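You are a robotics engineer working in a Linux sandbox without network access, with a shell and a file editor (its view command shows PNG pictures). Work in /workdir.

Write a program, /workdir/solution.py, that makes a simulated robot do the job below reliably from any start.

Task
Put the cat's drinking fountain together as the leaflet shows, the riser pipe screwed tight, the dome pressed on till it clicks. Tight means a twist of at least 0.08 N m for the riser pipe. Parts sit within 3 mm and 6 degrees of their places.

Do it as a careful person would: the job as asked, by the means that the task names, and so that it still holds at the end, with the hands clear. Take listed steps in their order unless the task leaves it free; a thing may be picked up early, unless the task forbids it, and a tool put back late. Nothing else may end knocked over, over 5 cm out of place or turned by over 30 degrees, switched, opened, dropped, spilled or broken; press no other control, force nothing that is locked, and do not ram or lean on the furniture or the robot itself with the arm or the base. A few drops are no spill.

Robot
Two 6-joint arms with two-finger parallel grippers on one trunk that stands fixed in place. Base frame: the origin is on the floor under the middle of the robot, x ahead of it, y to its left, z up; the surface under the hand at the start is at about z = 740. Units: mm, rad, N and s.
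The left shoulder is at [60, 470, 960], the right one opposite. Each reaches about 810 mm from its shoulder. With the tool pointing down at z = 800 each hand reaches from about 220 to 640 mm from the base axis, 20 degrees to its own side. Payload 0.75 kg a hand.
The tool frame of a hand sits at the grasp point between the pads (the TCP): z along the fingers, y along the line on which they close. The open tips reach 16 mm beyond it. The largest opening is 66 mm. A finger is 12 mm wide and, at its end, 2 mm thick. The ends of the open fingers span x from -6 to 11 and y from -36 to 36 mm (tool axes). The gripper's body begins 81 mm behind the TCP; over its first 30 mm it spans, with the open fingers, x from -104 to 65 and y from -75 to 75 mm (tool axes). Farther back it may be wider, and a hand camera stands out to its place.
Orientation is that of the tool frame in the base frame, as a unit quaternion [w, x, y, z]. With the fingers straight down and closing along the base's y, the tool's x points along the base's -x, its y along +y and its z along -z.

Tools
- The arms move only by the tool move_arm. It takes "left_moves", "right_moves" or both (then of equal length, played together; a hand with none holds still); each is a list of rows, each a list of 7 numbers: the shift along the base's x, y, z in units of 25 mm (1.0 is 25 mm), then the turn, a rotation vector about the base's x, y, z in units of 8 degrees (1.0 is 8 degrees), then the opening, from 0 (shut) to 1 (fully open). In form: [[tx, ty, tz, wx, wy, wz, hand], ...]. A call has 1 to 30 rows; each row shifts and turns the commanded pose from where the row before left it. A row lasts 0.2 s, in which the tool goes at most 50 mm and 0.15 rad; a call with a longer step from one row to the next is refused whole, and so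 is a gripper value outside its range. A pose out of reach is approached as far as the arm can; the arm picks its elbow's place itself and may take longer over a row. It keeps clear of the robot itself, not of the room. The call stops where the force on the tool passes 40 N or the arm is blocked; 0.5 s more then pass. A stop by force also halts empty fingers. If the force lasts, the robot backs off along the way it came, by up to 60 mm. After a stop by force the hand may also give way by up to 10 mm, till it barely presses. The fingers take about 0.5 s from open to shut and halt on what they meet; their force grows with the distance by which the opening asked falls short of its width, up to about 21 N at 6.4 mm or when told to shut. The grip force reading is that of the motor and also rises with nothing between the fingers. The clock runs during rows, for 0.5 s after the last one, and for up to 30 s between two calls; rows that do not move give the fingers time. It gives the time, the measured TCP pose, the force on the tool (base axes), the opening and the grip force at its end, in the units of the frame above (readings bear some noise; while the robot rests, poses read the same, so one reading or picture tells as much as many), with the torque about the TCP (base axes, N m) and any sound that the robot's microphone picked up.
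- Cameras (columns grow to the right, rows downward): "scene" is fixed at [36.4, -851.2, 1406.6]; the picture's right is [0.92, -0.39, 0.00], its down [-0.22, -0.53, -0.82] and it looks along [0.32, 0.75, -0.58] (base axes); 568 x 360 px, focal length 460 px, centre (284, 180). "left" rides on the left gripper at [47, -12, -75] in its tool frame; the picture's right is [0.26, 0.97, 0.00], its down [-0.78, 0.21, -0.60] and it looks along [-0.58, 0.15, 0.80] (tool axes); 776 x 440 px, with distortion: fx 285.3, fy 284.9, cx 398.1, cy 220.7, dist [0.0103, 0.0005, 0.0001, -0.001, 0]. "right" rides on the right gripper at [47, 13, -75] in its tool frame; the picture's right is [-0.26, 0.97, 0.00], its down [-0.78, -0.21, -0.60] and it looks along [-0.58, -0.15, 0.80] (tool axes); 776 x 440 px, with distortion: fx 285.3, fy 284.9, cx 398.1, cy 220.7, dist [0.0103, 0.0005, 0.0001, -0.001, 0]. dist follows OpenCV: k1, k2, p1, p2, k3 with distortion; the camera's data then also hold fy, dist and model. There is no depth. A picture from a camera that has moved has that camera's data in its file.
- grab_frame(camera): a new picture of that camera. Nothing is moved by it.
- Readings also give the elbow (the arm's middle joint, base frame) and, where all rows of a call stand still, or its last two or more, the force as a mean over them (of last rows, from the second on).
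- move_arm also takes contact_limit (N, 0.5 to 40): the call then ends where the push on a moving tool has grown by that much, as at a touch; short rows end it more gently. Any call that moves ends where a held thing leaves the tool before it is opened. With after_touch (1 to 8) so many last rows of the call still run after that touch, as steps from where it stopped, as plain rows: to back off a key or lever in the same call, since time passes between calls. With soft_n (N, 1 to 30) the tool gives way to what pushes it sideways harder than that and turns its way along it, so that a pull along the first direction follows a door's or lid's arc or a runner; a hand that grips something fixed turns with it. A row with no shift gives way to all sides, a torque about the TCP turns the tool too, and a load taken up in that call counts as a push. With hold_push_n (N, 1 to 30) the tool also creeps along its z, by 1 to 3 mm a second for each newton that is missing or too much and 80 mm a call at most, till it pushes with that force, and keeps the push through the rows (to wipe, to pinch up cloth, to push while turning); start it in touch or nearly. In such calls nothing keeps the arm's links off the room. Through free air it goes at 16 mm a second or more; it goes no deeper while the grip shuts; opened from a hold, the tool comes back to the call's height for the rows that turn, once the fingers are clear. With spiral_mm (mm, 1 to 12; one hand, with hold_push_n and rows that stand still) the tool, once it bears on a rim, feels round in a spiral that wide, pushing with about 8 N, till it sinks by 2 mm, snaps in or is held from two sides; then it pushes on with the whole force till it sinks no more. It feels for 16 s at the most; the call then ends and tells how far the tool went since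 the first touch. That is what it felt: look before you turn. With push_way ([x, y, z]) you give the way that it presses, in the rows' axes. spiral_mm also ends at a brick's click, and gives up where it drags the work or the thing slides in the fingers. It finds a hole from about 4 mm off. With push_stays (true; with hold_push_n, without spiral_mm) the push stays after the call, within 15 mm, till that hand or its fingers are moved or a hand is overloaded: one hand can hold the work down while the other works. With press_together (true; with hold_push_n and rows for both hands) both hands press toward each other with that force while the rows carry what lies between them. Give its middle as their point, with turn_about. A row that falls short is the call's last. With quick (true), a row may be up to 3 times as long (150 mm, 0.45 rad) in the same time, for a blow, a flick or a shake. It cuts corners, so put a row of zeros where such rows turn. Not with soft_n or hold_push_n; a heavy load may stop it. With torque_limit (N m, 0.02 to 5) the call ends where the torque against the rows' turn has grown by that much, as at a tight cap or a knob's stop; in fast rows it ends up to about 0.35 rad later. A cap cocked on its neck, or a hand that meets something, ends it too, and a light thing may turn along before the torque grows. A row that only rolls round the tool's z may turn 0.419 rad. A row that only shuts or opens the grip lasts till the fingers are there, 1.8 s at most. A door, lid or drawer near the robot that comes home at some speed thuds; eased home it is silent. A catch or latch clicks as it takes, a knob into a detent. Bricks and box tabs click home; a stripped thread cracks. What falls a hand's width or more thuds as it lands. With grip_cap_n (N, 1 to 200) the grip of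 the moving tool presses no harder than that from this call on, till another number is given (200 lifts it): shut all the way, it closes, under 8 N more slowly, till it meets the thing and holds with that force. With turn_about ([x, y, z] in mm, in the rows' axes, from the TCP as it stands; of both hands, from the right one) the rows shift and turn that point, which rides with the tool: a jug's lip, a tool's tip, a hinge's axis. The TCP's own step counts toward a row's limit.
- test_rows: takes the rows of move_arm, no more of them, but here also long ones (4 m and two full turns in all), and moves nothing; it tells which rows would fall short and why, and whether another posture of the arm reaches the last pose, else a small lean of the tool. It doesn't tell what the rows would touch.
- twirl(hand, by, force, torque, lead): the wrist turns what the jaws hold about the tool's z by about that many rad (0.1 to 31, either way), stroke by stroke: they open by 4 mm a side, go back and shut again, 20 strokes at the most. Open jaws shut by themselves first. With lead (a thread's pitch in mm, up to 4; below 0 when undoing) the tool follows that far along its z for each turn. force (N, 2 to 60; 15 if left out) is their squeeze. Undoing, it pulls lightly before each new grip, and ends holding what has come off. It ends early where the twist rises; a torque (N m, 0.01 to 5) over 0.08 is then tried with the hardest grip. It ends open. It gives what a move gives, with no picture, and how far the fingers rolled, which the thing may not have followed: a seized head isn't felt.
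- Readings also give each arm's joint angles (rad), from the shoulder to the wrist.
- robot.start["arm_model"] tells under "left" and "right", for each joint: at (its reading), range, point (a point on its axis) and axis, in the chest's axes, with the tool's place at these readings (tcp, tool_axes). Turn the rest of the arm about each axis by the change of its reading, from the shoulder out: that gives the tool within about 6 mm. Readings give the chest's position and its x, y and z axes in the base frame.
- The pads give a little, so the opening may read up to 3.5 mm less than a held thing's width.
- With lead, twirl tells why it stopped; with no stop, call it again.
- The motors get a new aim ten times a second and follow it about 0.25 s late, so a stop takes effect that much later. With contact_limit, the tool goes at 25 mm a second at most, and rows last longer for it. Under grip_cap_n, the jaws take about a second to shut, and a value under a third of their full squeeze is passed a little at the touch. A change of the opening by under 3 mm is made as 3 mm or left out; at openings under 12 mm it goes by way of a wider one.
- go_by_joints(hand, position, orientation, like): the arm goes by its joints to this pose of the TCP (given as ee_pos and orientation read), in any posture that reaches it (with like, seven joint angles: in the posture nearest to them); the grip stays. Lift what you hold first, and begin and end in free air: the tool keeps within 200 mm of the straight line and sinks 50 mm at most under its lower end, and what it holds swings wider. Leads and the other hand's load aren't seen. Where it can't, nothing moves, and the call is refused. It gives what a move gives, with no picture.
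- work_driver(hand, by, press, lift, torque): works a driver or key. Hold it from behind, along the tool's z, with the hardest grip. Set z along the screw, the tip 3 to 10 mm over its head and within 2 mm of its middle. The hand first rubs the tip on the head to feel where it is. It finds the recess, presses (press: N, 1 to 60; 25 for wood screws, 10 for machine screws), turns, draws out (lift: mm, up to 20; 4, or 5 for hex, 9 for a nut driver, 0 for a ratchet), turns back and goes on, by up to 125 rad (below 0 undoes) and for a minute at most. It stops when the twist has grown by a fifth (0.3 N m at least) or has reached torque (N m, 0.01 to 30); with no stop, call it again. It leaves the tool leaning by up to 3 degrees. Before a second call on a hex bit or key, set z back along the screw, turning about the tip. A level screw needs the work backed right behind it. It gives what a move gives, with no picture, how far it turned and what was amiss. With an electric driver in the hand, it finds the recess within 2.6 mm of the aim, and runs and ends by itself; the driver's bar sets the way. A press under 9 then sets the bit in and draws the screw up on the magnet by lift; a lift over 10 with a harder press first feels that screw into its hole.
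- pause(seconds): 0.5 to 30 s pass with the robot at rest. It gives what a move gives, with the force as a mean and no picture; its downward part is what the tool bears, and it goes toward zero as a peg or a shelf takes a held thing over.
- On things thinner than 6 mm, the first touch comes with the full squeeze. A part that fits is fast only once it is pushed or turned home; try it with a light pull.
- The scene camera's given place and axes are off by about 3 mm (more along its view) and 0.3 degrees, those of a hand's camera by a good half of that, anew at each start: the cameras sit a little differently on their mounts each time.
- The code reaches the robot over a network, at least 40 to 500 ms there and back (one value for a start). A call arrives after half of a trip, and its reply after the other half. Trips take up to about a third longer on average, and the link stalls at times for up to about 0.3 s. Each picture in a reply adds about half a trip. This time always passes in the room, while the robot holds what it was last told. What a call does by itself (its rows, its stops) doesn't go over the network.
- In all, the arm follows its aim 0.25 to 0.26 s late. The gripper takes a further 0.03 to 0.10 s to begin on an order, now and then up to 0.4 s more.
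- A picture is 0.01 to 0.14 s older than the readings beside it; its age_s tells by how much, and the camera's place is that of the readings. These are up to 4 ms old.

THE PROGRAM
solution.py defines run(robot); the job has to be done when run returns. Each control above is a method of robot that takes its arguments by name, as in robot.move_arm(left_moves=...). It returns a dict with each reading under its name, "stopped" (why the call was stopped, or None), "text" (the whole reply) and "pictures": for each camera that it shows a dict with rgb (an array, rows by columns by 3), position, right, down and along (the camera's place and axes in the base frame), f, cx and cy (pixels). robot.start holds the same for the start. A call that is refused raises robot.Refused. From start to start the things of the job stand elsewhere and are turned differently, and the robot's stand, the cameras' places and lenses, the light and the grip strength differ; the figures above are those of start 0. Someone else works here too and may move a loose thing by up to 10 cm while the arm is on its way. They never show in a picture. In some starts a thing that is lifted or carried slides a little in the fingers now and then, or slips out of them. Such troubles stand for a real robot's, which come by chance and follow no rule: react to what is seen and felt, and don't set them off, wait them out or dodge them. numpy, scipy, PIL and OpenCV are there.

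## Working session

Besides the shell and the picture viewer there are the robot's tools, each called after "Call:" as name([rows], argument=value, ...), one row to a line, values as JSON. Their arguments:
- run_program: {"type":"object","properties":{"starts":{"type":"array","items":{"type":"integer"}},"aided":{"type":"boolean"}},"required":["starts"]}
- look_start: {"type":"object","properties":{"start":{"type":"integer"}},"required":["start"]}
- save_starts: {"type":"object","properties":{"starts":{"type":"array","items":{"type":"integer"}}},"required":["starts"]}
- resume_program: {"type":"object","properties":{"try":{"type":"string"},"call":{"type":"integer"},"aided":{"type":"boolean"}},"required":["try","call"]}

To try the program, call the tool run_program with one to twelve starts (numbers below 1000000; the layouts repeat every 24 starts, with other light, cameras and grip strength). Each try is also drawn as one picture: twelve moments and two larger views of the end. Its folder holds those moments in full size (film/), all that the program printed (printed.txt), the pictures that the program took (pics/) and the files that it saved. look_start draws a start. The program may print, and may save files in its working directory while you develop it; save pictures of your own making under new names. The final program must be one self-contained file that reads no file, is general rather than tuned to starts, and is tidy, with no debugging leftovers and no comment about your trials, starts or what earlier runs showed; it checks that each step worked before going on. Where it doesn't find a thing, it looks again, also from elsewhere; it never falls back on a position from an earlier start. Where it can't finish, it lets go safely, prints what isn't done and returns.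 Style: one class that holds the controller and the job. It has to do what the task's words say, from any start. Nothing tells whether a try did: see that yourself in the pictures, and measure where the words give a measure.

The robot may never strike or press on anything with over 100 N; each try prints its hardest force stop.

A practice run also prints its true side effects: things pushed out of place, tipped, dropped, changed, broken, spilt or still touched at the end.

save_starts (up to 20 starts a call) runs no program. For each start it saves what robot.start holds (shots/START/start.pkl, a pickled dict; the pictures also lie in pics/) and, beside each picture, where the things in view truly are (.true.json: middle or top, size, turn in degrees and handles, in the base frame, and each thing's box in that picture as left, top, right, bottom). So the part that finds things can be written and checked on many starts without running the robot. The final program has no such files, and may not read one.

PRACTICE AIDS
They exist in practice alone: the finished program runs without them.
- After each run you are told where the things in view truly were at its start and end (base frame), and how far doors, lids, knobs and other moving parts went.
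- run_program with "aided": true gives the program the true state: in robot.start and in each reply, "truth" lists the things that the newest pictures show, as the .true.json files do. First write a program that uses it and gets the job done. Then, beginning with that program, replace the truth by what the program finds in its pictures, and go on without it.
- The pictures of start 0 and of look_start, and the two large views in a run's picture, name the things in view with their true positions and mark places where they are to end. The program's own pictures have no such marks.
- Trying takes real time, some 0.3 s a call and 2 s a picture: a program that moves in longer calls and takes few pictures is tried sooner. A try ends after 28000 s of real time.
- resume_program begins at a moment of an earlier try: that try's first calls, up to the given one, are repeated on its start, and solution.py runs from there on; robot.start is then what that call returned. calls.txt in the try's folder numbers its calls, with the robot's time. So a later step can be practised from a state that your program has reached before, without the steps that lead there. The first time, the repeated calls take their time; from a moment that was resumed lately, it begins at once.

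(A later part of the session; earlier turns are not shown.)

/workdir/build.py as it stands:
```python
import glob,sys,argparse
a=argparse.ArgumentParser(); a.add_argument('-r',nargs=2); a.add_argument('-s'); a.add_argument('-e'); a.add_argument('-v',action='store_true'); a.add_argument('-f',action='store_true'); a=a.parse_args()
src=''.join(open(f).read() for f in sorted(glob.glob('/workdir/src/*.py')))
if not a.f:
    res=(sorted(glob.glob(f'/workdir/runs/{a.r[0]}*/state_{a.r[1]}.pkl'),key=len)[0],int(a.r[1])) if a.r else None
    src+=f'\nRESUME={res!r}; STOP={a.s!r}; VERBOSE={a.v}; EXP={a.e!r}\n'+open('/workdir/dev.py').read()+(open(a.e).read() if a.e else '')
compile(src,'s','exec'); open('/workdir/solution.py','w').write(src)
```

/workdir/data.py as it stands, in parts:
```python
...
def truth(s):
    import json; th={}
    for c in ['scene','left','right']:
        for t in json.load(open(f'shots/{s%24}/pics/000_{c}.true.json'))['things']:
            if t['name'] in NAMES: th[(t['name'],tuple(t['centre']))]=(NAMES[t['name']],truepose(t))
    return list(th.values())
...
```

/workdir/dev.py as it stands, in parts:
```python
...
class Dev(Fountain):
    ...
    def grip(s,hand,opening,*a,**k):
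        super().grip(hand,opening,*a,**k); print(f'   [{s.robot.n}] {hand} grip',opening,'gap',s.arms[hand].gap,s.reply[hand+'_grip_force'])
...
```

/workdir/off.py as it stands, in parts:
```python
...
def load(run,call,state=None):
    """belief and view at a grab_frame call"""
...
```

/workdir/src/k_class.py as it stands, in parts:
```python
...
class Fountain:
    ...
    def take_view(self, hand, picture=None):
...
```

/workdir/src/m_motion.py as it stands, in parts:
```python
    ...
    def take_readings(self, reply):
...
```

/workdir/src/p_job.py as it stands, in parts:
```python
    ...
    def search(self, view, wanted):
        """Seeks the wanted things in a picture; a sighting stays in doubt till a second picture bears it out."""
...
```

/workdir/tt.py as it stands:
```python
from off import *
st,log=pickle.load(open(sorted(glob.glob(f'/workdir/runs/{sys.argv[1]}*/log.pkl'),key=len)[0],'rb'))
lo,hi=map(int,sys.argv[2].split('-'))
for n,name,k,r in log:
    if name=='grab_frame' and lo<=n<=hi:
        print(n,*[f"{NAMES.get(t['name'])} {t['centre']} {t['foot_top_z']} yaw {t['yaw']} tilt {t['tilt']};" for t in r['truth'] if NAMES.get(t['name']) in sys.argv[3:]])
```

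```bash
cd /workdir; export OMP_NUM_THREADS=1; cat mo.py; python mo.py 039_start60 75 80 85 103; cat src/c_vision.py
```

```text
import sys,cv2,numpy as np,glob
d=sorted(glob.glob(f'/workdir/runs/{sys.argv[1]}*'),key=len)[0]; ims=[cv2.imread(f'{d}/ov/{int(n):03d}.jpg') for n in sys.argv[2:]]
while len(ims)%2 and len(ims)>1: ims.append(ims[0]*0)
cv2.imwrite('/workdir/pics/a.png',np.vstack([np.hstack(ims[k:k+2]) for k in range(0,len(ims),2)]))


# ------------------------------------------------------------------------------------------- pictures

CHANNELS = {'light': (.34, .33, .33), 'red': (1, 0, 0), 'blue': (-1, 0, .6), 'yellow': (.5, .5, -1), 'green': (-.5, 1, -.5),
            'orange': (1, -.5, -.5), 'teal': (-1, .5, .5), 'white': (1.5, 0, -.8)}


def make_view(picture):
    axes = Rotation.from_matrix(np.array([picture['right'], picture['down'], picture['along']]).T).as_matrix()
    return Record(pose=pose(picture['position'], axes), rgb=np.asarray(picture['rgb'], np.float32), layers={},
                  focal=np.array([picture['f'], picture.get('fy', picture['f'])]),
                  centre=np.array([picture['cx'], picture['cy']]) - .5, distortion=picture.get('dist', np.zeros(5)))


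def layer(view, channel, blur=.7):
    if (channel, blur) not in view.layers:
        view.layers[channel, blur] = cv2.GaussianBlur(view.rgb @ np.float32(CHANNELS[channel]), (0, 0), blur)
    return view.layers[channel, blur]


def slope(view, channel, blur):
    """The channel's gradient, levelled off so that strong edges count alike."""
    if (channel, -blur) not in view.layers:
        g = np.dstack(np.gradient(layer(view, channel, blur))[::-1]) * np.float32(blur)
        view.layers[channel, -blur] = view.free[..., None] * g / np.sqrt((g ** 2).sum(2, keepdims=True) + 40)
    return view.layers[channel, -blur]


def project(view, X):
    """Pixels of points given in the camera's axes."""
    x, y = (np.clip(X[..., k] / np.maximum(X[..., 2], 1), -4, 4) for k in (0, 1))
    k1, k2, p1, p2, k3 = view.distortion
    r = x * x + y * y
    swell = 1 + r * (k1 + r * (k2 + r * k3))
    return np.stack([x * swell + 2 * p1 * x * y + p2 * (r + 2 * x * x),
                     y * swell + 2 * p2 * x * y + p1 * (r + 2 * y * y)], -1) * view.focal + view.centre


def sample(image, pixels, border=cv2.BORDER_REPLICATE):
    values = cv2.remap(image, pixels.reshape(len(pixels), -1, 2).astype(np.float32), None, cv2.INTER_LINEAR, borderMode=border)
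    return values.reshape(pixels.shape[:-1] + image.shape[2:])


def hidden(shape, points, eye, margin, beyond=False):
    """Whether the shape, grown by margin, lies on the way from the eye to each point (all in its own axes)."""
    rays = points - eye
    covered = np.zeros(len(points), bool)
    nearest = np.clip(-(rays @ eye) / (rays ** 2).sum(1), 0, 9 if beyond else 1)
    close = np.linalg.norm(eye + nearest[:, None] * rays, axis=1) < np.hypot(shape.radius, max(shape.high[2], -shape.low[2])) + 9
    for planes in shape.solids if close.any() else ():
        rate = rays[close] @ planes[:, :3].T + 1e-9
        t = (margin - planes[:, :3] @ eye - planes[:, 3]) / rate
        covered[close] |= np.where(rate < 0, t, 0).max(1) < np.where(rate > 0, t, 9).min(1).clip(None, 9 if beyond else 1)
    if shape.bore and not beyond:
        radius, low, high = shape.bore
        through = np.ones(len(points), bool)
        for z in (high, np.maximum(points[:, 2], low)):
            crossing = eye + rays * ((z - eye[2]) / (rays[:, 2] - 1e-9))[:, None]
            through &= np.hypot(*crossing.T[:2]) < radius - margin
        covered &= ~through
    return covered


def in_sight(view, T, points, screens):
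    """Which points of a thing at T lie in the picture and behind none of the screens (shape, pose, margin)."""
    X = transform(inverse(view.pose) @ T, points)
    pixels = project(view, X)
    seen = (X[:, 2] > 25) & (pixels > 4).all(1) & (pixels < np.array(view.rgb.shape[1::-1]) - 5).all(1)
    for shape, place, margin in screens:
        if seen.any():
            back = inverse(place)
            seen[seen] = ~hidden(shape, transform(back @ T, points[seen]), transform(back, view.pose[:3, 3]), margin)
    return seen


def outline(view, shape, T, spacing):
    """Points along the curves that the shape doesn't hide itself, with inward normals in the picture."""
    C = inverse(view.pose) @ T
    eye = inverse(C)[:3, 3]
    pieces = []
    for index, line in enumerate(shape.curves):
        corners = line.points
        if line.role != 'edge':
            ahead = corners.mean(0) - eye
            across = np.cross(ahead, (.6, .8, 0))
            basis = np.array([across, np.cross(ahead, across), ahead])
            X = (corners - eye) @ (basis.T / np.linalg.norm(basis, axis=1))
            if X[:, 2].min() < 1:
                continue
            corners = corners[cv2.convexHull(np.float32(X[:, :2] / X[:, 2:]), returnPoints=False, clockwise=True)[:, 0]]
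        sides = np.roll(corners, -1, 0) - corners
        rays = corners + sides / 2 - eye
        lengths = np.linalg.norm(np.cross(sides, rays), axis=1) / (rays ** 2).sum(1) * view.focal[0] + 1e-9
        ends = np.cumsum(lengths)
        count = int(np.clip(ends[-1] / spacing, 10, 250))
        along = (np.arange(count) + .5) * ends[-1] / count
        k = np.searchsorted(ends, along)
        points = corners[k] + sides[k] * (1 - (ends[k] - along) / lengths[k])[:, None]
        keep = ~hidden(shape, points, eye, -.6, beyond=line.role == 'skyline')
        pieces.append(np.c_[points, sides[k] / np.linalg.norm(sides[k], axis=1)[:, None], np.full(count, index)][keep])
    table = np.vstack(pieces + [np.zeros((0, 7))])
    points = table[:, :3]
    tangents = project(view, transform(C, points + .05 * table[:, 3:6])) - project(view, transform(C, points))
    normals = tangents[:, ::-1] * [1, -1] / (np.linalg.norm(tangents, axis=1)[:, None] + 1e-12)
    return points, normals, table[:, 6].astype(int)


def signed(line, steps):
    return line.sign * steps if line.sign else np.abs(steps)


def find_edges(view, shape, T, screens, reach):
    """For each outline point in sight: the point, its normal, the likeliest edge pixel nearby, its clarity and trust."""
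    points, normals, curves = outline(view, shape, T, 4.)
    seen = in_sight(view, T, points, screens)
    points, normals, curves = points[seen], normals[seen], curves[seen]
    pixels = project(view, transform(inverse(view.pose) @ T, points))
    strength = np.zeros(len(points))
    offsets = np.arange(-reach - 1.5, reach + 1.6, .5)
    for index in np.unique(curves):
        own, line = curves == index, shape.curves[index]
        n = normals[own, None, None]
        strips = pixels[own, None, None] + offsets[:, None, None] * n + np.arange(-1, 2)[:, None] * n[..., ::-1] * [1, -1]
        profile = sample(layer(view, line.channel), strips).mean(2)
        step = signed(line, profile[:, 4:] - profile[:, :-4]) / 2
        before, peak, after = step[:, :-2], step[:, 1:-1], step[:, 2:]
        merit = np.where((peak >= before) & (peak > after), peak, 0) * np.exp(-(offsets[3:-3] / reach) ** 2)
        best = np.arange(len(merit)), merit.argmax(1)
        between = (before - after)[best] / np.minimum((before - 2 * peak + after)[best], -1e-6)
        pixels[own] += (offsets[3:-3][best[1]] + .25 * between.clip(-1, 1))[:, None] * normals[own]
        strength[own] = peak[best] * (merit[best] > 0) / line.contrast
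    return points, normals, pixels, np.clip(strength - .6, 0, 1), np.array([line.trust for line in shape.curves])[curves]


def find_dots(view, shape, T, screens):
    """The like for the small dark holes; each counts once along each of the picture's axes."""
    wider = [(other, place, margin + 3) for other, place, margin in screens] + [(shape, T, -.3)]
    points = shape.dots[in_sight(view, T, shape.dots, wider)]
    if not len(points):
        return points, np.zeros((0, 2)), np.zeros((0, 2)), np.zeros(0), np.zeros(0)
    C = inverse(view.pose) @ T
    patch = np.array([(x, y, 0) for x in range(-6, 7) for y in range(-6, 7) if x * x + y * y <= 36]) * .75
    centres = points.copy()
    for _ in range(3):
        grey = sample(layer(view, 'light'), project(view, transform(C, centres[:, None] + patch)))
        light, dark = np.percentile(grey, 60, axis=1), grey.min(1)
        mass = np.maximum((.6 * light + .4 * dark)[:, None] - grey, 0) + 1e-9
        mass /= mass.sum(1, keepdims=True)
        centres += mass @ patch
    weights = np.clip((light - dark - 10) / 25, 0, 1) * (mass @ (patch ** 2).sum(1) < 5.3)
    return (np.repeat(points, 2, 0), np.tile(np.eye(2), (len(points), 1)),
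            np.repeat(project(view, transform(C, centres)), 2, 0), np.repeat(weights, 2), np.full(2 * len(points), 3.))


def drawn_in(view, T, share):
    """T moved toward the camera by that share of the way."""
    return pose(share * (view.pose[:3, 3] - T[:3, 3])) @ T


def align(view, shape, T, span, swing, zoom=0.):
    """The best match of the outline within span mm and swing rad of T, and within zoom of its size; coarse to fine."""
    pixel = np.linalg.norm(T[:3, 3] - view.pose[:3, 3]) / view.focal[0]
    swing = 0 if shape.is_round else swing
    step = max(span / 9, 1.5 * pixel)
    while True:
        blur = round(max(1.2, .6 * step / pixel), 1)
        grid = np.arange(-np.ceil(span / step), np.ceil(span / step) + 1) * step
        shifts = np.array([(x, y, 0) for x in grid for y in grid])
        turn = 1.6 * step / shape.radius
        best = -np.inf, T
        for angle, nearer in product(np.linspace(-swing, swing, 2 * int(np.ceil(swing / turn)) + 1), {0, zoom, -zoom}):
            trial = nudged(drawn_in(view, T, nearer), [0, 0, 0, 0, 0, angle])
            points, normals, curves = outline(view, shape, trial, max(5., 2 * blur))
            X = transform(inverse(view.pose) @ trial, points)[:, None] + shifts @ view.pose[:3, :3]
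            score = np.zeros(len(shifts))
            for index in np.unique(curves):
                own, line = curves == index, shape.curves[index]
                slopes = sample(slope(view, line.channel, blur), project(view, X[own]), cv2.BORDER_CONSTANT)
                score += signed(line, np.einsum('psk,pk->ps', slopes, normals[own])).sum(0)
            score /= np.sqrt(len(points) + 1)
            if score.max() > best[0]:
                best = score.max(), pose(shifts[score.argmax()]) @ trial
        T = best[1]
        if step < 2 * pixel:
            return T
        span, swing, step, zoom = 1.2 * step, min(swing, 1.2 * turn), max(step / 3, 1.5 * pixel), zoom / 2


def pixel_rates(view, points, normals, origin):
    """How far world points move along their normals in the picture, per twist about origin."""
    X = transform(inverse(view.pose), points)
    scaled = normals * view.focal / X[:, 2:]
    rate = np.c_[scaled, -(scaled * X[:, :2]).sum(1) / X[:, 2]] @ view.pose[:3, :3].T
    return np.c_[rate, np.cross(points - origin, rate)]


def fit(view, shapes, expected, starts, covariance, screens, reaches=(7, 5, 3.5, 2.5, 2)):
    """Fits the camera and the shapes to the picture, given the covariance of their twists from where they are expected.

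    Gives the poses, the picture's information (matrix and vector), and for each shape how many points
    were in sight and the share of them that met an edge."""
    camera = view.pose
    expected, poses = [camera] + expected, [camera] + starts
    twists = np.concatenate([difference(a, b) for a, b in zip(poses, expected)])
    for reach in reaches:
        carried = poses[0] @ inverse(camera)
        matches = []
        for k, shape in enumerate(shapes, 1):
            cover = [(other, carried @ place, margin) for other, place, margin in screens]
            cover += [(other, poses[j], 1.) for j, other in enumerate(shapes, 1) if j != k]
            found = [find_edges(view, shape, poses[k], cover, reach)]
            if reach < 4:
                found.append(find_dots(view, shape, poses[k], cover))
            matches.append([np.concatenate(column) for column in zip(*found)])
        for cutoff in (1.5 * reach, reach, max(.7 * reach, 1.5)):
            matrix, vector, scores = np.zeros_like(covariance), np.zeros(len(covariance)), []
            for k, (points, normals, pixels, weights, trust) in enumerate(matches, 1):
                points = transform(poses[k], points)
                miss = ((pixels - project(view, transform(inverse(view.pose), points))) * normals).sum(1)
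                trust = trust * weights * np.maximum(1 - (miss / cutoff) ** 2, 0) ** 2 / (.5 * reach) ** 2
                J = np.zeros((len(points), len(covariance)))
                J[:, :6] = -pixel_rates(view, points, normals, poses[0][:3, 3])
                J[:, 6 * k:6 * k + 6] = pixel_rates(view, points, normals, poses[k][:3, 3])
                matrix += J.T @ (J * trust[:, None])
                vector += J.T @ (trust * (miss + J @ twists))
                scores.append(Record(count=len(points), share=((np.abs(miss) < 1.2) & (weights > .2)).sum() / max(len(points), 1)))
            twists = covariance @ np.linalg.solve(np.eye(len(covariance)) + matrix @ covariance, vector)
            poses = [nudged(T, twist) for T, twist in zip(expected, twists.reshape(-1, 6))]
            view.pose = poses[0]
    view.pose = camera
    surprise = twists @ np.linalg.solve(covariance, twists)
    return Record(poses=poses[1:], camera=poses[0], matrix=matrix, vector=vector, scores=scores, surprise=surprise)


def blobs(view, shape, screens, count):
    """Places on the table and within reach where the shape's mark shows, the plainest first."""
    channel, sign, height, radius, _ = shape.mark
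    step = max(2., radius / 6)
    grid = np.stack(np.meshgrid(np.arange(150, 740, step), np.arange(-700, 700, step), [TABLE + 2 + height]), -1)[:, :, 0]
    pixels = project(view, transform(inverse(view.pose), grid))
    valid = sample(view.free, pixels, cv2.BORDER_CONSTANT)
    values = sign * sample(layer(view, channel), pixels) * valid
    (inner, seen), (outer, around) = [[cv2.GaussianBlur(image, (0, 0), share * radius / step) for image in (values, valid)]
                                      for share in (.55, 1.4)]
    contrast = (inner / (seen + .01) - outer / (around + .01)) * np.minimum(seen, .7) / .7
    peaks = (contrast == cv2.dilate(contrast, np.ones((7, 7)))) & (contrast > 4) & ((inner > 0) | (sign < 0))
    peaks &= np.minimum(*[np.linalg.norm(grid - shoulder(hand), axis=2) for hand in HANDS]) < 750
    places = grid[peaks][np.argsort(-contrast[peaks])]
    for other, T, margin in screens:
        places = places[~hidden(other, transform(inverse(T), places), transform(inverse(T), view.pose[:3, 3]), margin, True)]
    return places[:count, :2]
```

View /workdir/pics/a.png

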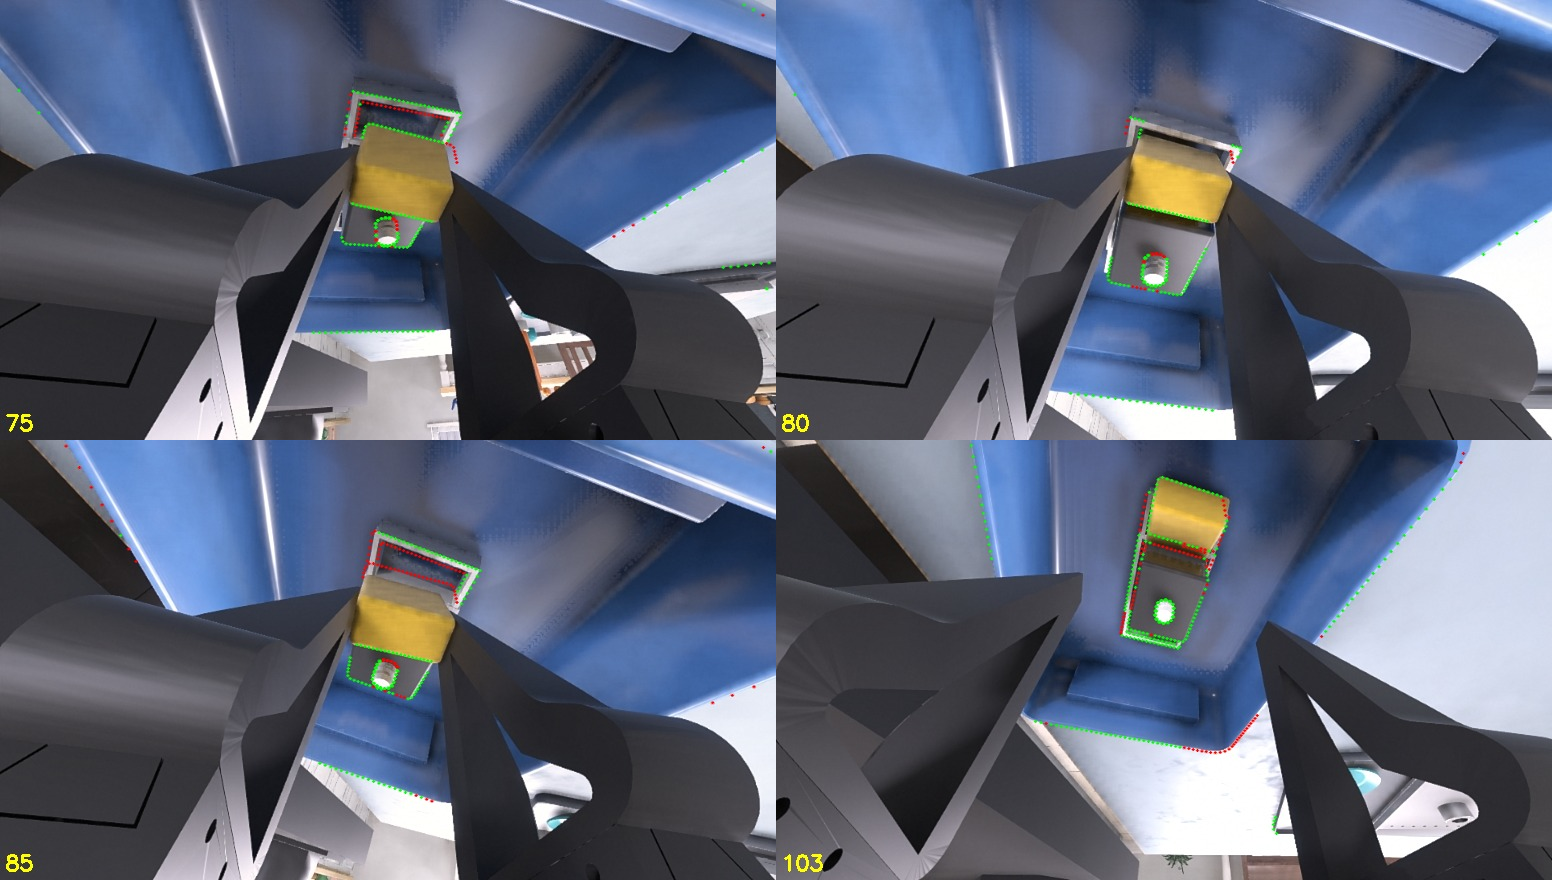

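```bash
cd /workdir; export OMP_NUM_THREADS=1; cat > fs.py <<'E'
from off import *
import re
for run in sys.argv[1:]:
  for d in sorted(glob.glob(f'/workdir/runs/{run}_*')):
    try: st,log=pickle.load(open(d+'/log.pkl','rb'))
    except: continue
    L=open(d+'/log.txt').read().split('\n'); truth={n:r.get('truth') for n,name,k,r in log if name=='grab_frame'}
    out=[]
    for i,l in enumerate(L):
        if l.strip().startswith('tuck foam'):
            seg=[]
            for m in L[i+1:i+20]:
                seg.append(m)
                if 'off seat' in m: break
            if 'off seat' not in seg[-1]: continue
            n=int(re.search(r'\[(\d+)\]',seg[-2]).group(1)); off=re.search(r'\[([^\]]*)\]',seg[-1]).group(1).split()
            at=[m for m in seg if ' miss ' in m]; xy=np.array(re.search(r'at \[([^\]]*)\]',at[-1]).group(1).split(),float)
            dz=re.search(r'miss \[([^\]]*)\]',at[-4]).group(1).split()[2]
            t=min([t for t in truth[n] if t['name']=='foam block'],key=lambda t:np.hypot(*(np.array(t['centre'][:2])-xy[:2])))
            out.append(f"{l.split()[2]}.{l.split()[-1]} dz{dz} h{t['centre'][2]-761:.0f}/{float(off[2]):.0f} t{t['tilt']}")
    print(d.split('/')[-1],' | '.join(out[:6]))
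E
python fs.py 033 035 037 038 039
```

```text
033_start10 1.0 dz1.8 h1/3 t1 | 2.0 dz3.5 h0/1 t3
033_start12 1.0 dz2.8 h0/1 t2 | 2.0 dz1.3 h1/2 t2
033_start13 1.0 dz1.8 h2/3 t1 | 2.0 dz-1.6 h0/2 t2
033_start15 1.0 dz3.9 h8/10 t8 | 1.1 dz2.5 h0/2 t2 | 2.0 dz2.3 h0/2 t2
033_start16 1.0 dz2.8 h9/9 t3 | 1.1 dz0.6 h3/3 t1 | 2.0 dz-0.7 h1/3 t7
033_start17 1.0 dz0.9 h0/1 t0 | 2.0 dz2.5 h0/2 t1
033_start18 1.0 dz4.6 h1/2 t7 | 2.0 dz1.6 h0/2 t1
033_start19 1.0 dz2.2 h0/1 t0 | 2.0 dz-0.1 h1/2 t7
033_start21 1.0 dz2.1 h1/2 t3 | 2.0 dz2.5 h0/1 t0
033_start25 1.0 dz3.4 h0/1 t1 | 2.0 dz2.9 h0/1 t0
033_start6 1.0 dz2.6 h2/3 t2 | 2.0 dz1.9 h0/2 t3
033_start9 1.0 dz1.6 h0/1 t1 | 2.0 dz1.2 h1/2 t0
035_start10 1.0 dz2.7 h0/2 t3 | 2.0 dz1.6 h2/2 t2
035_start15 1.0 dz1.3 h2/2 t3 | 2.0 dz1.8 h1/2 t4
035_start23 1.0 dz1.7 h1/1 t0 | 2.0 dz1.3 h0/1 t1
035_start24 1.0 dz1.7 h1/1 t1 | 2.0 dz2.6 h0/1 t0
035_start26 1.0 dz0.4 h1/2 t6 | 2.0 dz1.8 h1/1 t3
035_start27 1.0 dz1.1 h2/2 t0 | 2.0 dz3.2 h1/2 t2
035_start28 1.0 dz0.3 h0/0 t0 | 2.0 dz1.6 h0/1 t1
035_start29 1.0 dz1.3 h1/1 t0 | 2.0 dz2.3 h3/3 t0
035_start30 1.0 dz3.6 h1/2 t1 | 2.0 dz1.1 h1/1 t1
035_start31 1.0 dz1.6 h2/3 t1 | 2.0 dz0.7 h3/3 t7
035_start32 1.0 dz1.4 h1/1 t5 | 2.0 dz-1.2 h1/2 t5
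035_start33 1.0 dz1.7 h1/1 t8 | 2.0 dz5.4 h5/5 t0
037_start37 1.0 dz1.8 h0/0 t1 | 2.0 dz1.1 h1/1 t1
037_start38 1.0 dz1.6 h0/1 t0 | 2.0 dz0.5 h0/1 t1
037_start39 1.0 dz3.9 h0/1 t1 | 2.0 dz-1.4 h2/3 t0
037_start40 1.0 dz3.3 h0/1 t2 | 2.0 dz1.9 h1/2 t6
037_start41 1.0 dz1.2 h1/1 t2 | 2.0 dz2. h0/0 t0
037_start42 1.0 dz1.3 h1/2 t9 | 2.0 dz0.6 h3/2 t2
037_start43 1.0 dz1.6 h0/1 t0 | 2.0 dz-0.1 h1/2 t4
037_start44 1.0 dz-0. h1/-0 t3 | 2.0 dz2.9 h1/2 t1
037_start45 1.0 dz1.8 h0/0 t0 | 2.0 dz2.1 h2/2 t0
037_start46 1.0 dz1.5 h2/2 t2 | 2.0 dz2.1 h1/2 t7
037_start47 1.0 dz0.9 h1/1 t0 | 2.0 dz-0.3 h1/2 t5
037_start58 1.0 dz1.8 h9/6 t9 | 1.0 dz1.3 h6/4 t94 | 2.0 dz2.5 h0/2 t1
038_start38 1.0 dz1.7 h1/2 t0 | 2.0 dz-0.4 h0/-0 t0
038_start48 1.0 dz1.4 h2/2 t1 | 2.0 dz1.2 h0/1 t1
038_start49 1.0 dz2.4 h0/1 t2 | 2.0 dz2.4 h5/6 t2 | 2.1 dz2.3 h6/6 t1 | 2.2 dz3.1 h3/4 t1
038_start50 1.0 dz2.8 h1/1 t1 | 2.0 dz2.4 h0/2 t1
038_start51 1.0 dz1.9 h0/0 t3 | 2.0 dz0.8 h1/1 t2
038_start52 1.0 dz2.8 h1/2 t5 | 2.0 dz1.4 h0/2 t3
038_start53 1.0 dz1.1 h1/1 t1 | 2.0 dz2.2 h1/2 t2
038_start54 1.0 dz2.5 h2/2 t3 | 2.0 dz1.4 h0/0 t2
038_start55 1.0 dz1.2 h3/4 t1 | 2.0 dz1.4 h1/1 t3
038_start56 1.0 dz-0.2 h0/0 t1 | 2.0 dz3.1 h0/0 t3
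038_start57 1.0 dz-1.5 h7/5 t8 | 2.0 dz2.4 h4/5 t0
038_start58 1.0 dz1. h0/1 t1 | 2.0 dz0.7 h1/1 t4
039_start59 1.0 dz1.7 h2/2 t1 | 2.0 dz0.4 h0/2 t1
039_start60 1.0 dz2. h8/7 t15 | 1.1 dz-1.5 h8/7 t15 | 1.2 dz-1.3 h8/6 t16 | 1.0 dz2.3 h10/6 t109 | 1.1 dz4.3 h10/5 t122 | 1.0 dz0.7 h2/6 t77
039_start61 1.0 dz2.9 h9/9 t1 | 1.1 dz2.1 h2/2 t2 | 2.0 dz1.5 h1/1 t3
039_start62 1.0 dz0.5 h0/0 t0 | 2.0 dz2.3 h0/1 t1
039_start63 1.0 dz2.8 h2/2 t1 | 2.0 dz2.4 h4/5 t1
039_start64 1.0 dz2.3 h0/0 t2 | 2.0 dz1.8 h1/1 t1
039_start65 1.0 dz-0.1 h1/0 t5 | 2.0 dz1. h3/3 t1
039_start66 1.0 dz3.3 h10/10 t2 | 1.1 dz3.9 h1/2 t1 | 2.0 dz3.3 h2/4 t1
039_start67 1.0 dz2.1 h0/1 t1 | 2.0 dz1.3 h1/2 t1
039_start68 1.0 dz1.2 h1/1 t1 | 2.0 dz1.2 h1/2 t1
039_start69 1.0 dz1.9 h3/3 t1 | 2.0 dz2.6 h2/2 t4
039_start70 1.0 dz2.3 h0/0 t1 | 2.0 dz0.3 h1/1 t2
```

```bash
cd /workdir; export OMP_NUM_THREADS=1; cat > e1.py <<'E'
def experiment(s,hand,name):
    for f in (8,12,16,200,5):
        s.grip(hand,0,f); s.robot.pause(seconds=1); s.take_readings(s.robot.move_arm(**{hand+'_moves':[[0]*7]})); print(f,s.arms[hand].gap,s.reply[hand+'_grip_force']); s.take_view(hand)
    raise SystemExit
E
python build.py -r 039_start60 71 -e e1.py; ls runs/039_start60/state_*; sed -n 60,84p src/b_shapes.py
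```

```text
runs/039_start60/state_119.pkl
runs/039_start60/state_158.pkl
runs/039_start60/state_18.pkl
runs/039_start60/state_185.pkl
runs/039_start60/state_200.pkl
runs/039_start60/state_212.pkl
runs/039_start60/state_226.pkl
runs/039_start60/state_238.pkl
runs/039_start60/state_315.pkl
runs/039_start60/state_328.pkl
runs/039_start60/state_33.pkl
runs/039_start60/state_356.pkl
runs/039_start60/state_365.pkl
runs/039_start60/state_379.pkl
runs/039_start60/state_388.pkl
runs/039_start60/state_403.pkl
runs/039_start60/state_417.pkl
runs/039_start60/state_444.pkl
runs/039_start60/state_453.pkl
runs/039_start60/state_47.pkl
runs/039_start60/state_474.pkl
runs/039_start60/state_485.pkl
runs/039_start60/state_505.pkl
runs/039_start60/state_516.pkl
runs/039_start60/state_529.pkl
runs/039_start60/state_540.pkl
runs/039_start60/state_61.pkl
runs/039_start60/state_71.pkl
    corners = np.vstack(solids)
    return Record(curves=curves, plain=plain or curves, mark=mark, dots=np.reshape(dots, (-1, 3)), bore=bore, is_round=is_round,
                  solids=[np.unique(ConvexHull(s).equations.round(3), axis=0) for s in solids],
                  low=corners.min(0), high=corners.max(0), radius=np.hypot(*corners.T[:2]).max())


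def make_shapes():
    """The parts as they lie, with z = 0 at the foot."""
    both = (1, -1)
    pump, stud = soft_block(44, 36, 32.4, 2.7), turned((4.8, 32), (4.8, 40), (4.3, 41))
    foam, carbon = soft_block(16, 34, 30, 2.2), soft_block(45, 90, 15, 2.2)
    spigot = turned((5.7, 80), (5.7, 94.3), (5, 95))
    pipe = [curve(rod(8, 0, 83.8), 'orange', 5, 'skyline'), curve(spigot, 'orange', 6, 'skyline'), curve(ring(2.7, 95), 'red', -9)]
    dome = turned((20, 0), *[(.3 + 19.7 * np.cos(a), 12.5 + 10 * np.sin(a)) for a in np.linspace(0, np.pi / 2, 7)])
    return {
        'basin': make_shape(
            [curve(np.vstack([block(200, 150, 6, 62, 12.5), frame(188, 138, 0, 6.5)]), 'blue', 3, 'hull', .15),
             curve(frame(45.1, 37.1, 15), 'red', -8), curve(frame(93, 43, 15), 'red', 8),
             *[curve(frame(17.1, 35.1, 15, x=34.55 * s), 'red', -8) for s in both]],
            [block(2.5, 140, 0, 62, x=98.7 * s) for s in both] + [block(190, 2.5, 0, 62, y=73.7 * s) for s in both]
            + [block(8, 110, 0, 42, x=94 * s) for s in both] + walls(86.2, 37.1, 6, 15, 3)
            + [block(3.4, 37.1, 6, 15, x=24.3 * s) for s in both], mark=('blue', 1, 30, 60, 90)),
        'pump': make_shape(
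            [curve(pump, 'light', 1, 'skyline', .5, signed=False)] + 3 * [curve(stud, 'light', 12, 'hull')],
            [pump, rod(4.8, 32, 41, 16)], mark=('light', 1, 37, 5, 8),
```

Call:
resume_program(try="039_start60", call=71, aided=true)

```text
start 60: the program ran to its end; ended at 198 s after 20 calls; force stops 0; side effects: cf foam1 is still touched; picture: runs/040_start60/film.png
truly, at the start (base frame, mm): fountain basin middle [590.0, -81.0, 771.0], turned -112.0 degrees; water pump middle [535.0, 124.0, 764.0], turned -82.0 degrees; foam block middle [404.0, 217.0, 755.0], turned -176.0 degrees; foam block middle [467.0, 107.0, 759.0], turned -84.0 degrees; filter deck middle [653.0, 207.0, 752.0], turned -90.0 degrees; carbon filter middle [502.0, 300.0, 751.0], turned -93.0 degrees; carbon filter middle [502.0, 223.0, 751.0], turned -87.0 degrees; drinking dish middle [650.0, -373.0, 757.0], turned -90.0 degrees; spacer middle [533.0, -403.0, 755.0], turned -90.0 degrees; cascade saucer middle [498.0, -301.0, 753.0], turned -90.0 degrees; riser pipe middle [473.0, -395.0, 791.0], turned -90.0 degrees; bubbler dome middle [495.0, -465.0, 755.0], turned -90.0 degrees; filter tray middle [585.0, 207.0, 745.0], turned -90.0 degrees; dish tray middle [585.0, -373.0, 749.0], turned -90.0 degrees
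truly, at the end (base frame, mm): fountain basin middle [327.0, -7.0, 771.0], turned -113.0 degrees; water pump middle [328.0, -8.0, 766.0], turned -113.0 degrees; foam block middle [404.0, 217.0, 755.0], turned -176.0 degrees; foam block middle [464.0, 106.0, 819.0], turned -84.0 degrees; filter deck middle [653.0, 207.0, 752.0], turned -90.0 degrees; carbon filter middle [502.0, 300.0, 751.0], turned -93.0 degrees; carbon filter middle [502.0, 223.0, 751.0], turned -87.0 degrees; drinking dish middle [650.0, -373.0, 757.0], turned -90.0 degrees; spacer middle [533.0, -403.0, 755.0], turned -90.0 degrees; cascade saucer middle [498.0, -301.0, 753.0], turned -90.0 degrees; riser pipe middle [473.0, -395.0, 791.0], turned -90.0 degrees; bubbler dome middle [495.0, -465.0, 755.0], turned -90.0 degrees; filter tray middle [585.0, 207.0, 745.0], turned -90.0 degrees; dish tray middle [585.0, -373.0, 749.0], turned -90.0 degrees; fountain leaflet middle [857.0, -97.0, 873.0], turned -92.0 degrees
done up to ['pump']
```

```bash
cd /workdir; export OMP_NUM_THREADS=1; cut -c1-150 runs/040_start60/log.txt | head -22; python mo.py 040_start60 75 79 87 91; python tt.py 040_start60 72-95 foam | cut -c60-
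```

```text
=== foam 1 at call 71, t 172.8
=== put foam 1 at call 71, t 172.8
   [72] left grip 0 gap 29.4 5.5
8 29.4 5.6
   [76] left grip 0 gap 27.3 10.0
12 27.3 9.8
   [80] left grip 0 gap 25.5 14.7
16 25.5 14.6
   [84] left grip 0 gap 22.9 31.8
200 22.9 32.2
   [88] left grip 0 gap 27.8 8.0
5 28.3 7.3
      truth basin [327.0, -7.0, 771.0] [740.0, 802.0] -113.0 0 err [ 6.  -2.1 -0.1] -0.3
      truth pump [328.0, -8.0, 766.0] [746.0, 787.0] -113.0 0 err [ 5.2 -1.8 -0.1] -0.3
      truth foam 1 [464.0, 106.0, 819.0] [804.0, 834.0] -84.0 0 err [ 6.5 -0.3  1. ] 0.2
=== end at call 91, t 197.8
[ 35.  -10.6   3.9 -93.7 -10.7  41.4   0.    0.7   1.8  -9.2   0.9   0.    1.8   0.7  -0.2   4.9  -0.3  -2.5  -0.2   0.1  -0.1  -0.7   1.1  -0.6] [-4.
[ -4.6  -5.7   5.4  16.5 -37.2  39.5   0.    0.1  -0.6  -3.4  -4.2   0.    1.7   1.    0.8  -2.4   0.8  -0.8  -0.   -0.    0.   -0.    0.    0. ] [-3.
t 0; foam [463.0, 107.0, 814.0] [799.0, 829.0] yaw -84.0 tilt 1;
t 0; foam [464.0, 106.0, 816.0] [801.0, 831.0] yaw -84.0 tilt 1;
t 0; foam [464.0, 106.0, 817.0] [802.0, 832.0] yaw -84.0 tilt 1;
t 0; foam [464.0, 106.0, 818.0] [803.0, 833.0] yaw -84.0 tilt 1;
t 0; foam [464.0, 106.0, 819.0] [804.0, 834.0] yaw -84.0 tilt 0;
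```

View /workdir/pics/a.png

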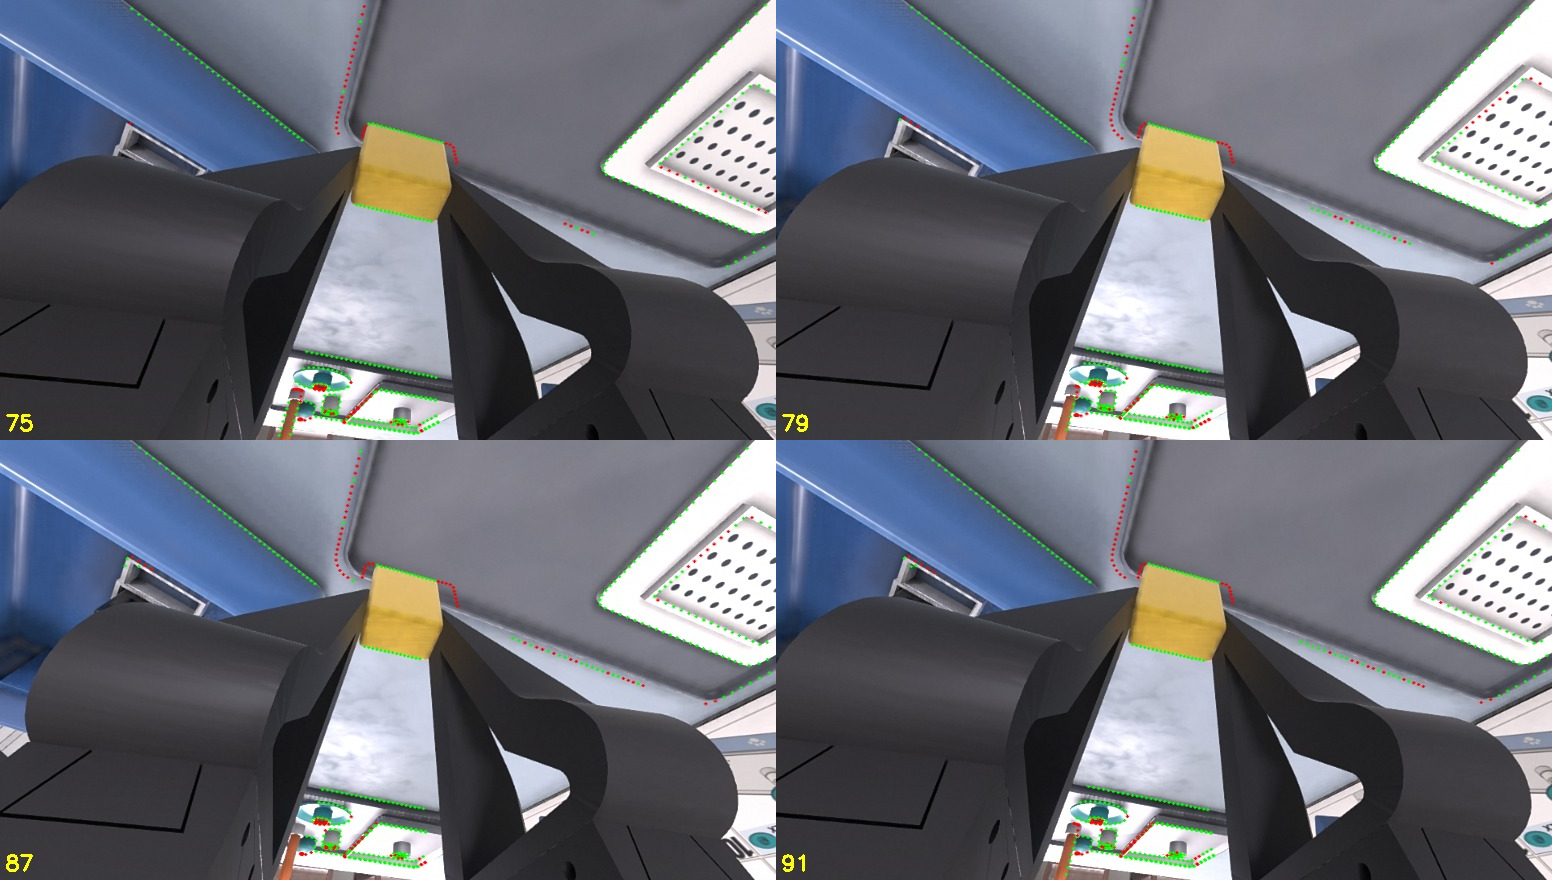

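```bash
cd /workdir; export OMP_NUM_THREADS=1; grep -n "SHAPES" src/*.py dev.py off.py | cut -c1-170; sed -n 1,58p src/b_shapes.py | grep -n "^def\|^[A-Z]"; python tt.py 039_start62 262-280 filter | cut -c1-220; awk '/=== put filter 1/,/=== filter 2/' runs/039_start62/log.txt | head -12 | cut -c1-160;  python mo.py 039_start62 264 268 274 278
```

```text
src/b_shapes.py:147:SHAPES = make_shapes()
src/k_class.py:69:        self.things = {name: Record(name=name, slot=48 + 6 * k, shape=SHAPES[name.split()[0]], task=TASKS.get(name.split()[0]),
src/k_class.py:273:        if any((np.abs(point) < SHAPES['tray'].high).all() for point in trays):
dev.py:100:        for n,t in f.things.items(): t.shape=SHAPES[n.split()[0]]; t.task=TASKS.get(n.split()[0]); t.higher=getattr(t,'higher',0)
off.py:41:    for n,t in f.things.items(): t.shape=SHAPES[n.split()[0]]; t.task=TASKS.get(n.split()[0])
5:def ring(radius, z, count=40):
10:def frame(length, width, z, radius=0., x=0., y=0.):
20:def block(length, width, low, high, radius=0., x=0., y=0.):
24:def walls(length, width, low, high, thickness, x=0.):
30:def soft_block(length, width, height, radius):
36:def turned(*profile, count=40):
40:def rod(radius, low, high, count=40):
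44:def curve(points, channel, contrast, role='edge', trust=1., signed=True):
51:def glints(*edges, role='edge'):
56:def make_shape(curves, solids, mark=None, dots=(), bore=None, is_round=False, plain=None):
264 filter [449.0, 296.0, 751.0] [744.0, 759.0] yaw -90.0 tilt 0; filter [483.0, 206.0, 751.0] [744.0, 759.0] yaw 14.0 tilt 0;
266 filter [449.0, 296.0, 751.0] [744.0, 759.0] yaw -90.0 tilt 0; filter [483.0, 206.0, 751.0] [744.0, 759.0] yaw 14.0 tilt 0;
268 filter [449.0, 296.0, 751.0] [744.0, 759.0] yaw -90.0 tilt 0; filter [496.0, 149.0, 751.0] [744.0, 759.0] yaw 14.0 tilt 0;
272 filter [449.0, 296.0, 751.0] [744.0, 759.0] yaw -90.0 tilt 0; filter [498.0, 137.0, 751.0] [744.0, 759.0] yaw 14.0 tilt 0;
274 filter [449.0, 296.0, 751.0] [744.0, 759.0] yaw -90.0 tilt 0; filter [498.0, 137.0, 751.0] [744.0, 759.0] yaw 14.0 tilt 0;
276 filter [449.0, 296.0, 751.0] [744.0, 759.0] yaw -90.0 tilt 0; filter [498.0, 137.0, 751.0] [744.0, 759.0] yaw 14.0 tilt 0;
278 filter [449.0, 296.0, 751.0] [744.0, 759.0] yaw -90.0 tilt 0; filter [498.0, 137.0, 751.0] [744.0, 759.0] yaw 14.0 tilt 0;
280 filter [449.0, 296.0, 751.0] [744.0, 759.0] yaw -90.0 tilt 0; filter [498.0, 137.0, 751.0] [744.0, 759.0] yaw 14.0 tilt 0;
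=== put filter 1 at call 287, t 560.2
   [288] left at [306.7  41.  837.7] miss [-1.6 -0.2 -1.4  0.1  0.4 -0.4] gap 44.5 F [1.3, -0.3, 2.4] t 565.4 
   [289] left saw basin:39/0.85 deck:162/0.81 filter 1:252/0.99 S 1 cam [ 0.2 -0.   0.   0.  -0.  -0. ]
    tuck filter 1 4.2 0
   [290] left at [308.7  38.9 829.3] miss [-1.5 -1.   0.5  0.2  0.1 -0.1] gap 44.5 F [4.2, -7.9, -2.9] t 567.9 
   [291] left at [310.   40.7 828.2] miss [-0.2  0.8 -0.6  0.3 -0.1  0.1] gap 44.5 F [1.0, -4.1, -1.6] t 569.3 
   [292] left saw basin:42/0.67 deck:198/0.73 filter 1:252/0.96 S 1 cam [ 0.1 -0.  -0.1  0.  -0.   0. ]
   [293] left at [309.7  40.1 818.6] miss [-0.4  0.2 -0.4  0.3  0.  -0.3] gap 44.5 F [0.7, -1.2, 3.1] t 571.7 
   [294] left at [307.4  47.1 817.6] miss [-0.2  1.8 -1.5  0.6  0.2 -0. ] gap 44.5 F [3.5, -6.8, -2.6] t 573.5 
   [295] left at [307.8  43.5 815.3] miss [-0.3  2.3  0.8  0.3  0.1  0.1] gap 44.5 F [-4.1, 5.2, 4.0] t 575.5 
   [296] left at [309.   40.6 814.9] miss [ 1.  -0.6  3.3 -0.1 -0.   0.1] gap 44.5 F [-4.7, 10.3, 8.0] t 577.1 
   [297] left saw basin:50/0.90 deck:102/0.86 filter 1:217/0.95 S 9 cam [-0.2  0.2  0.   0.  -0.   0. ]
```

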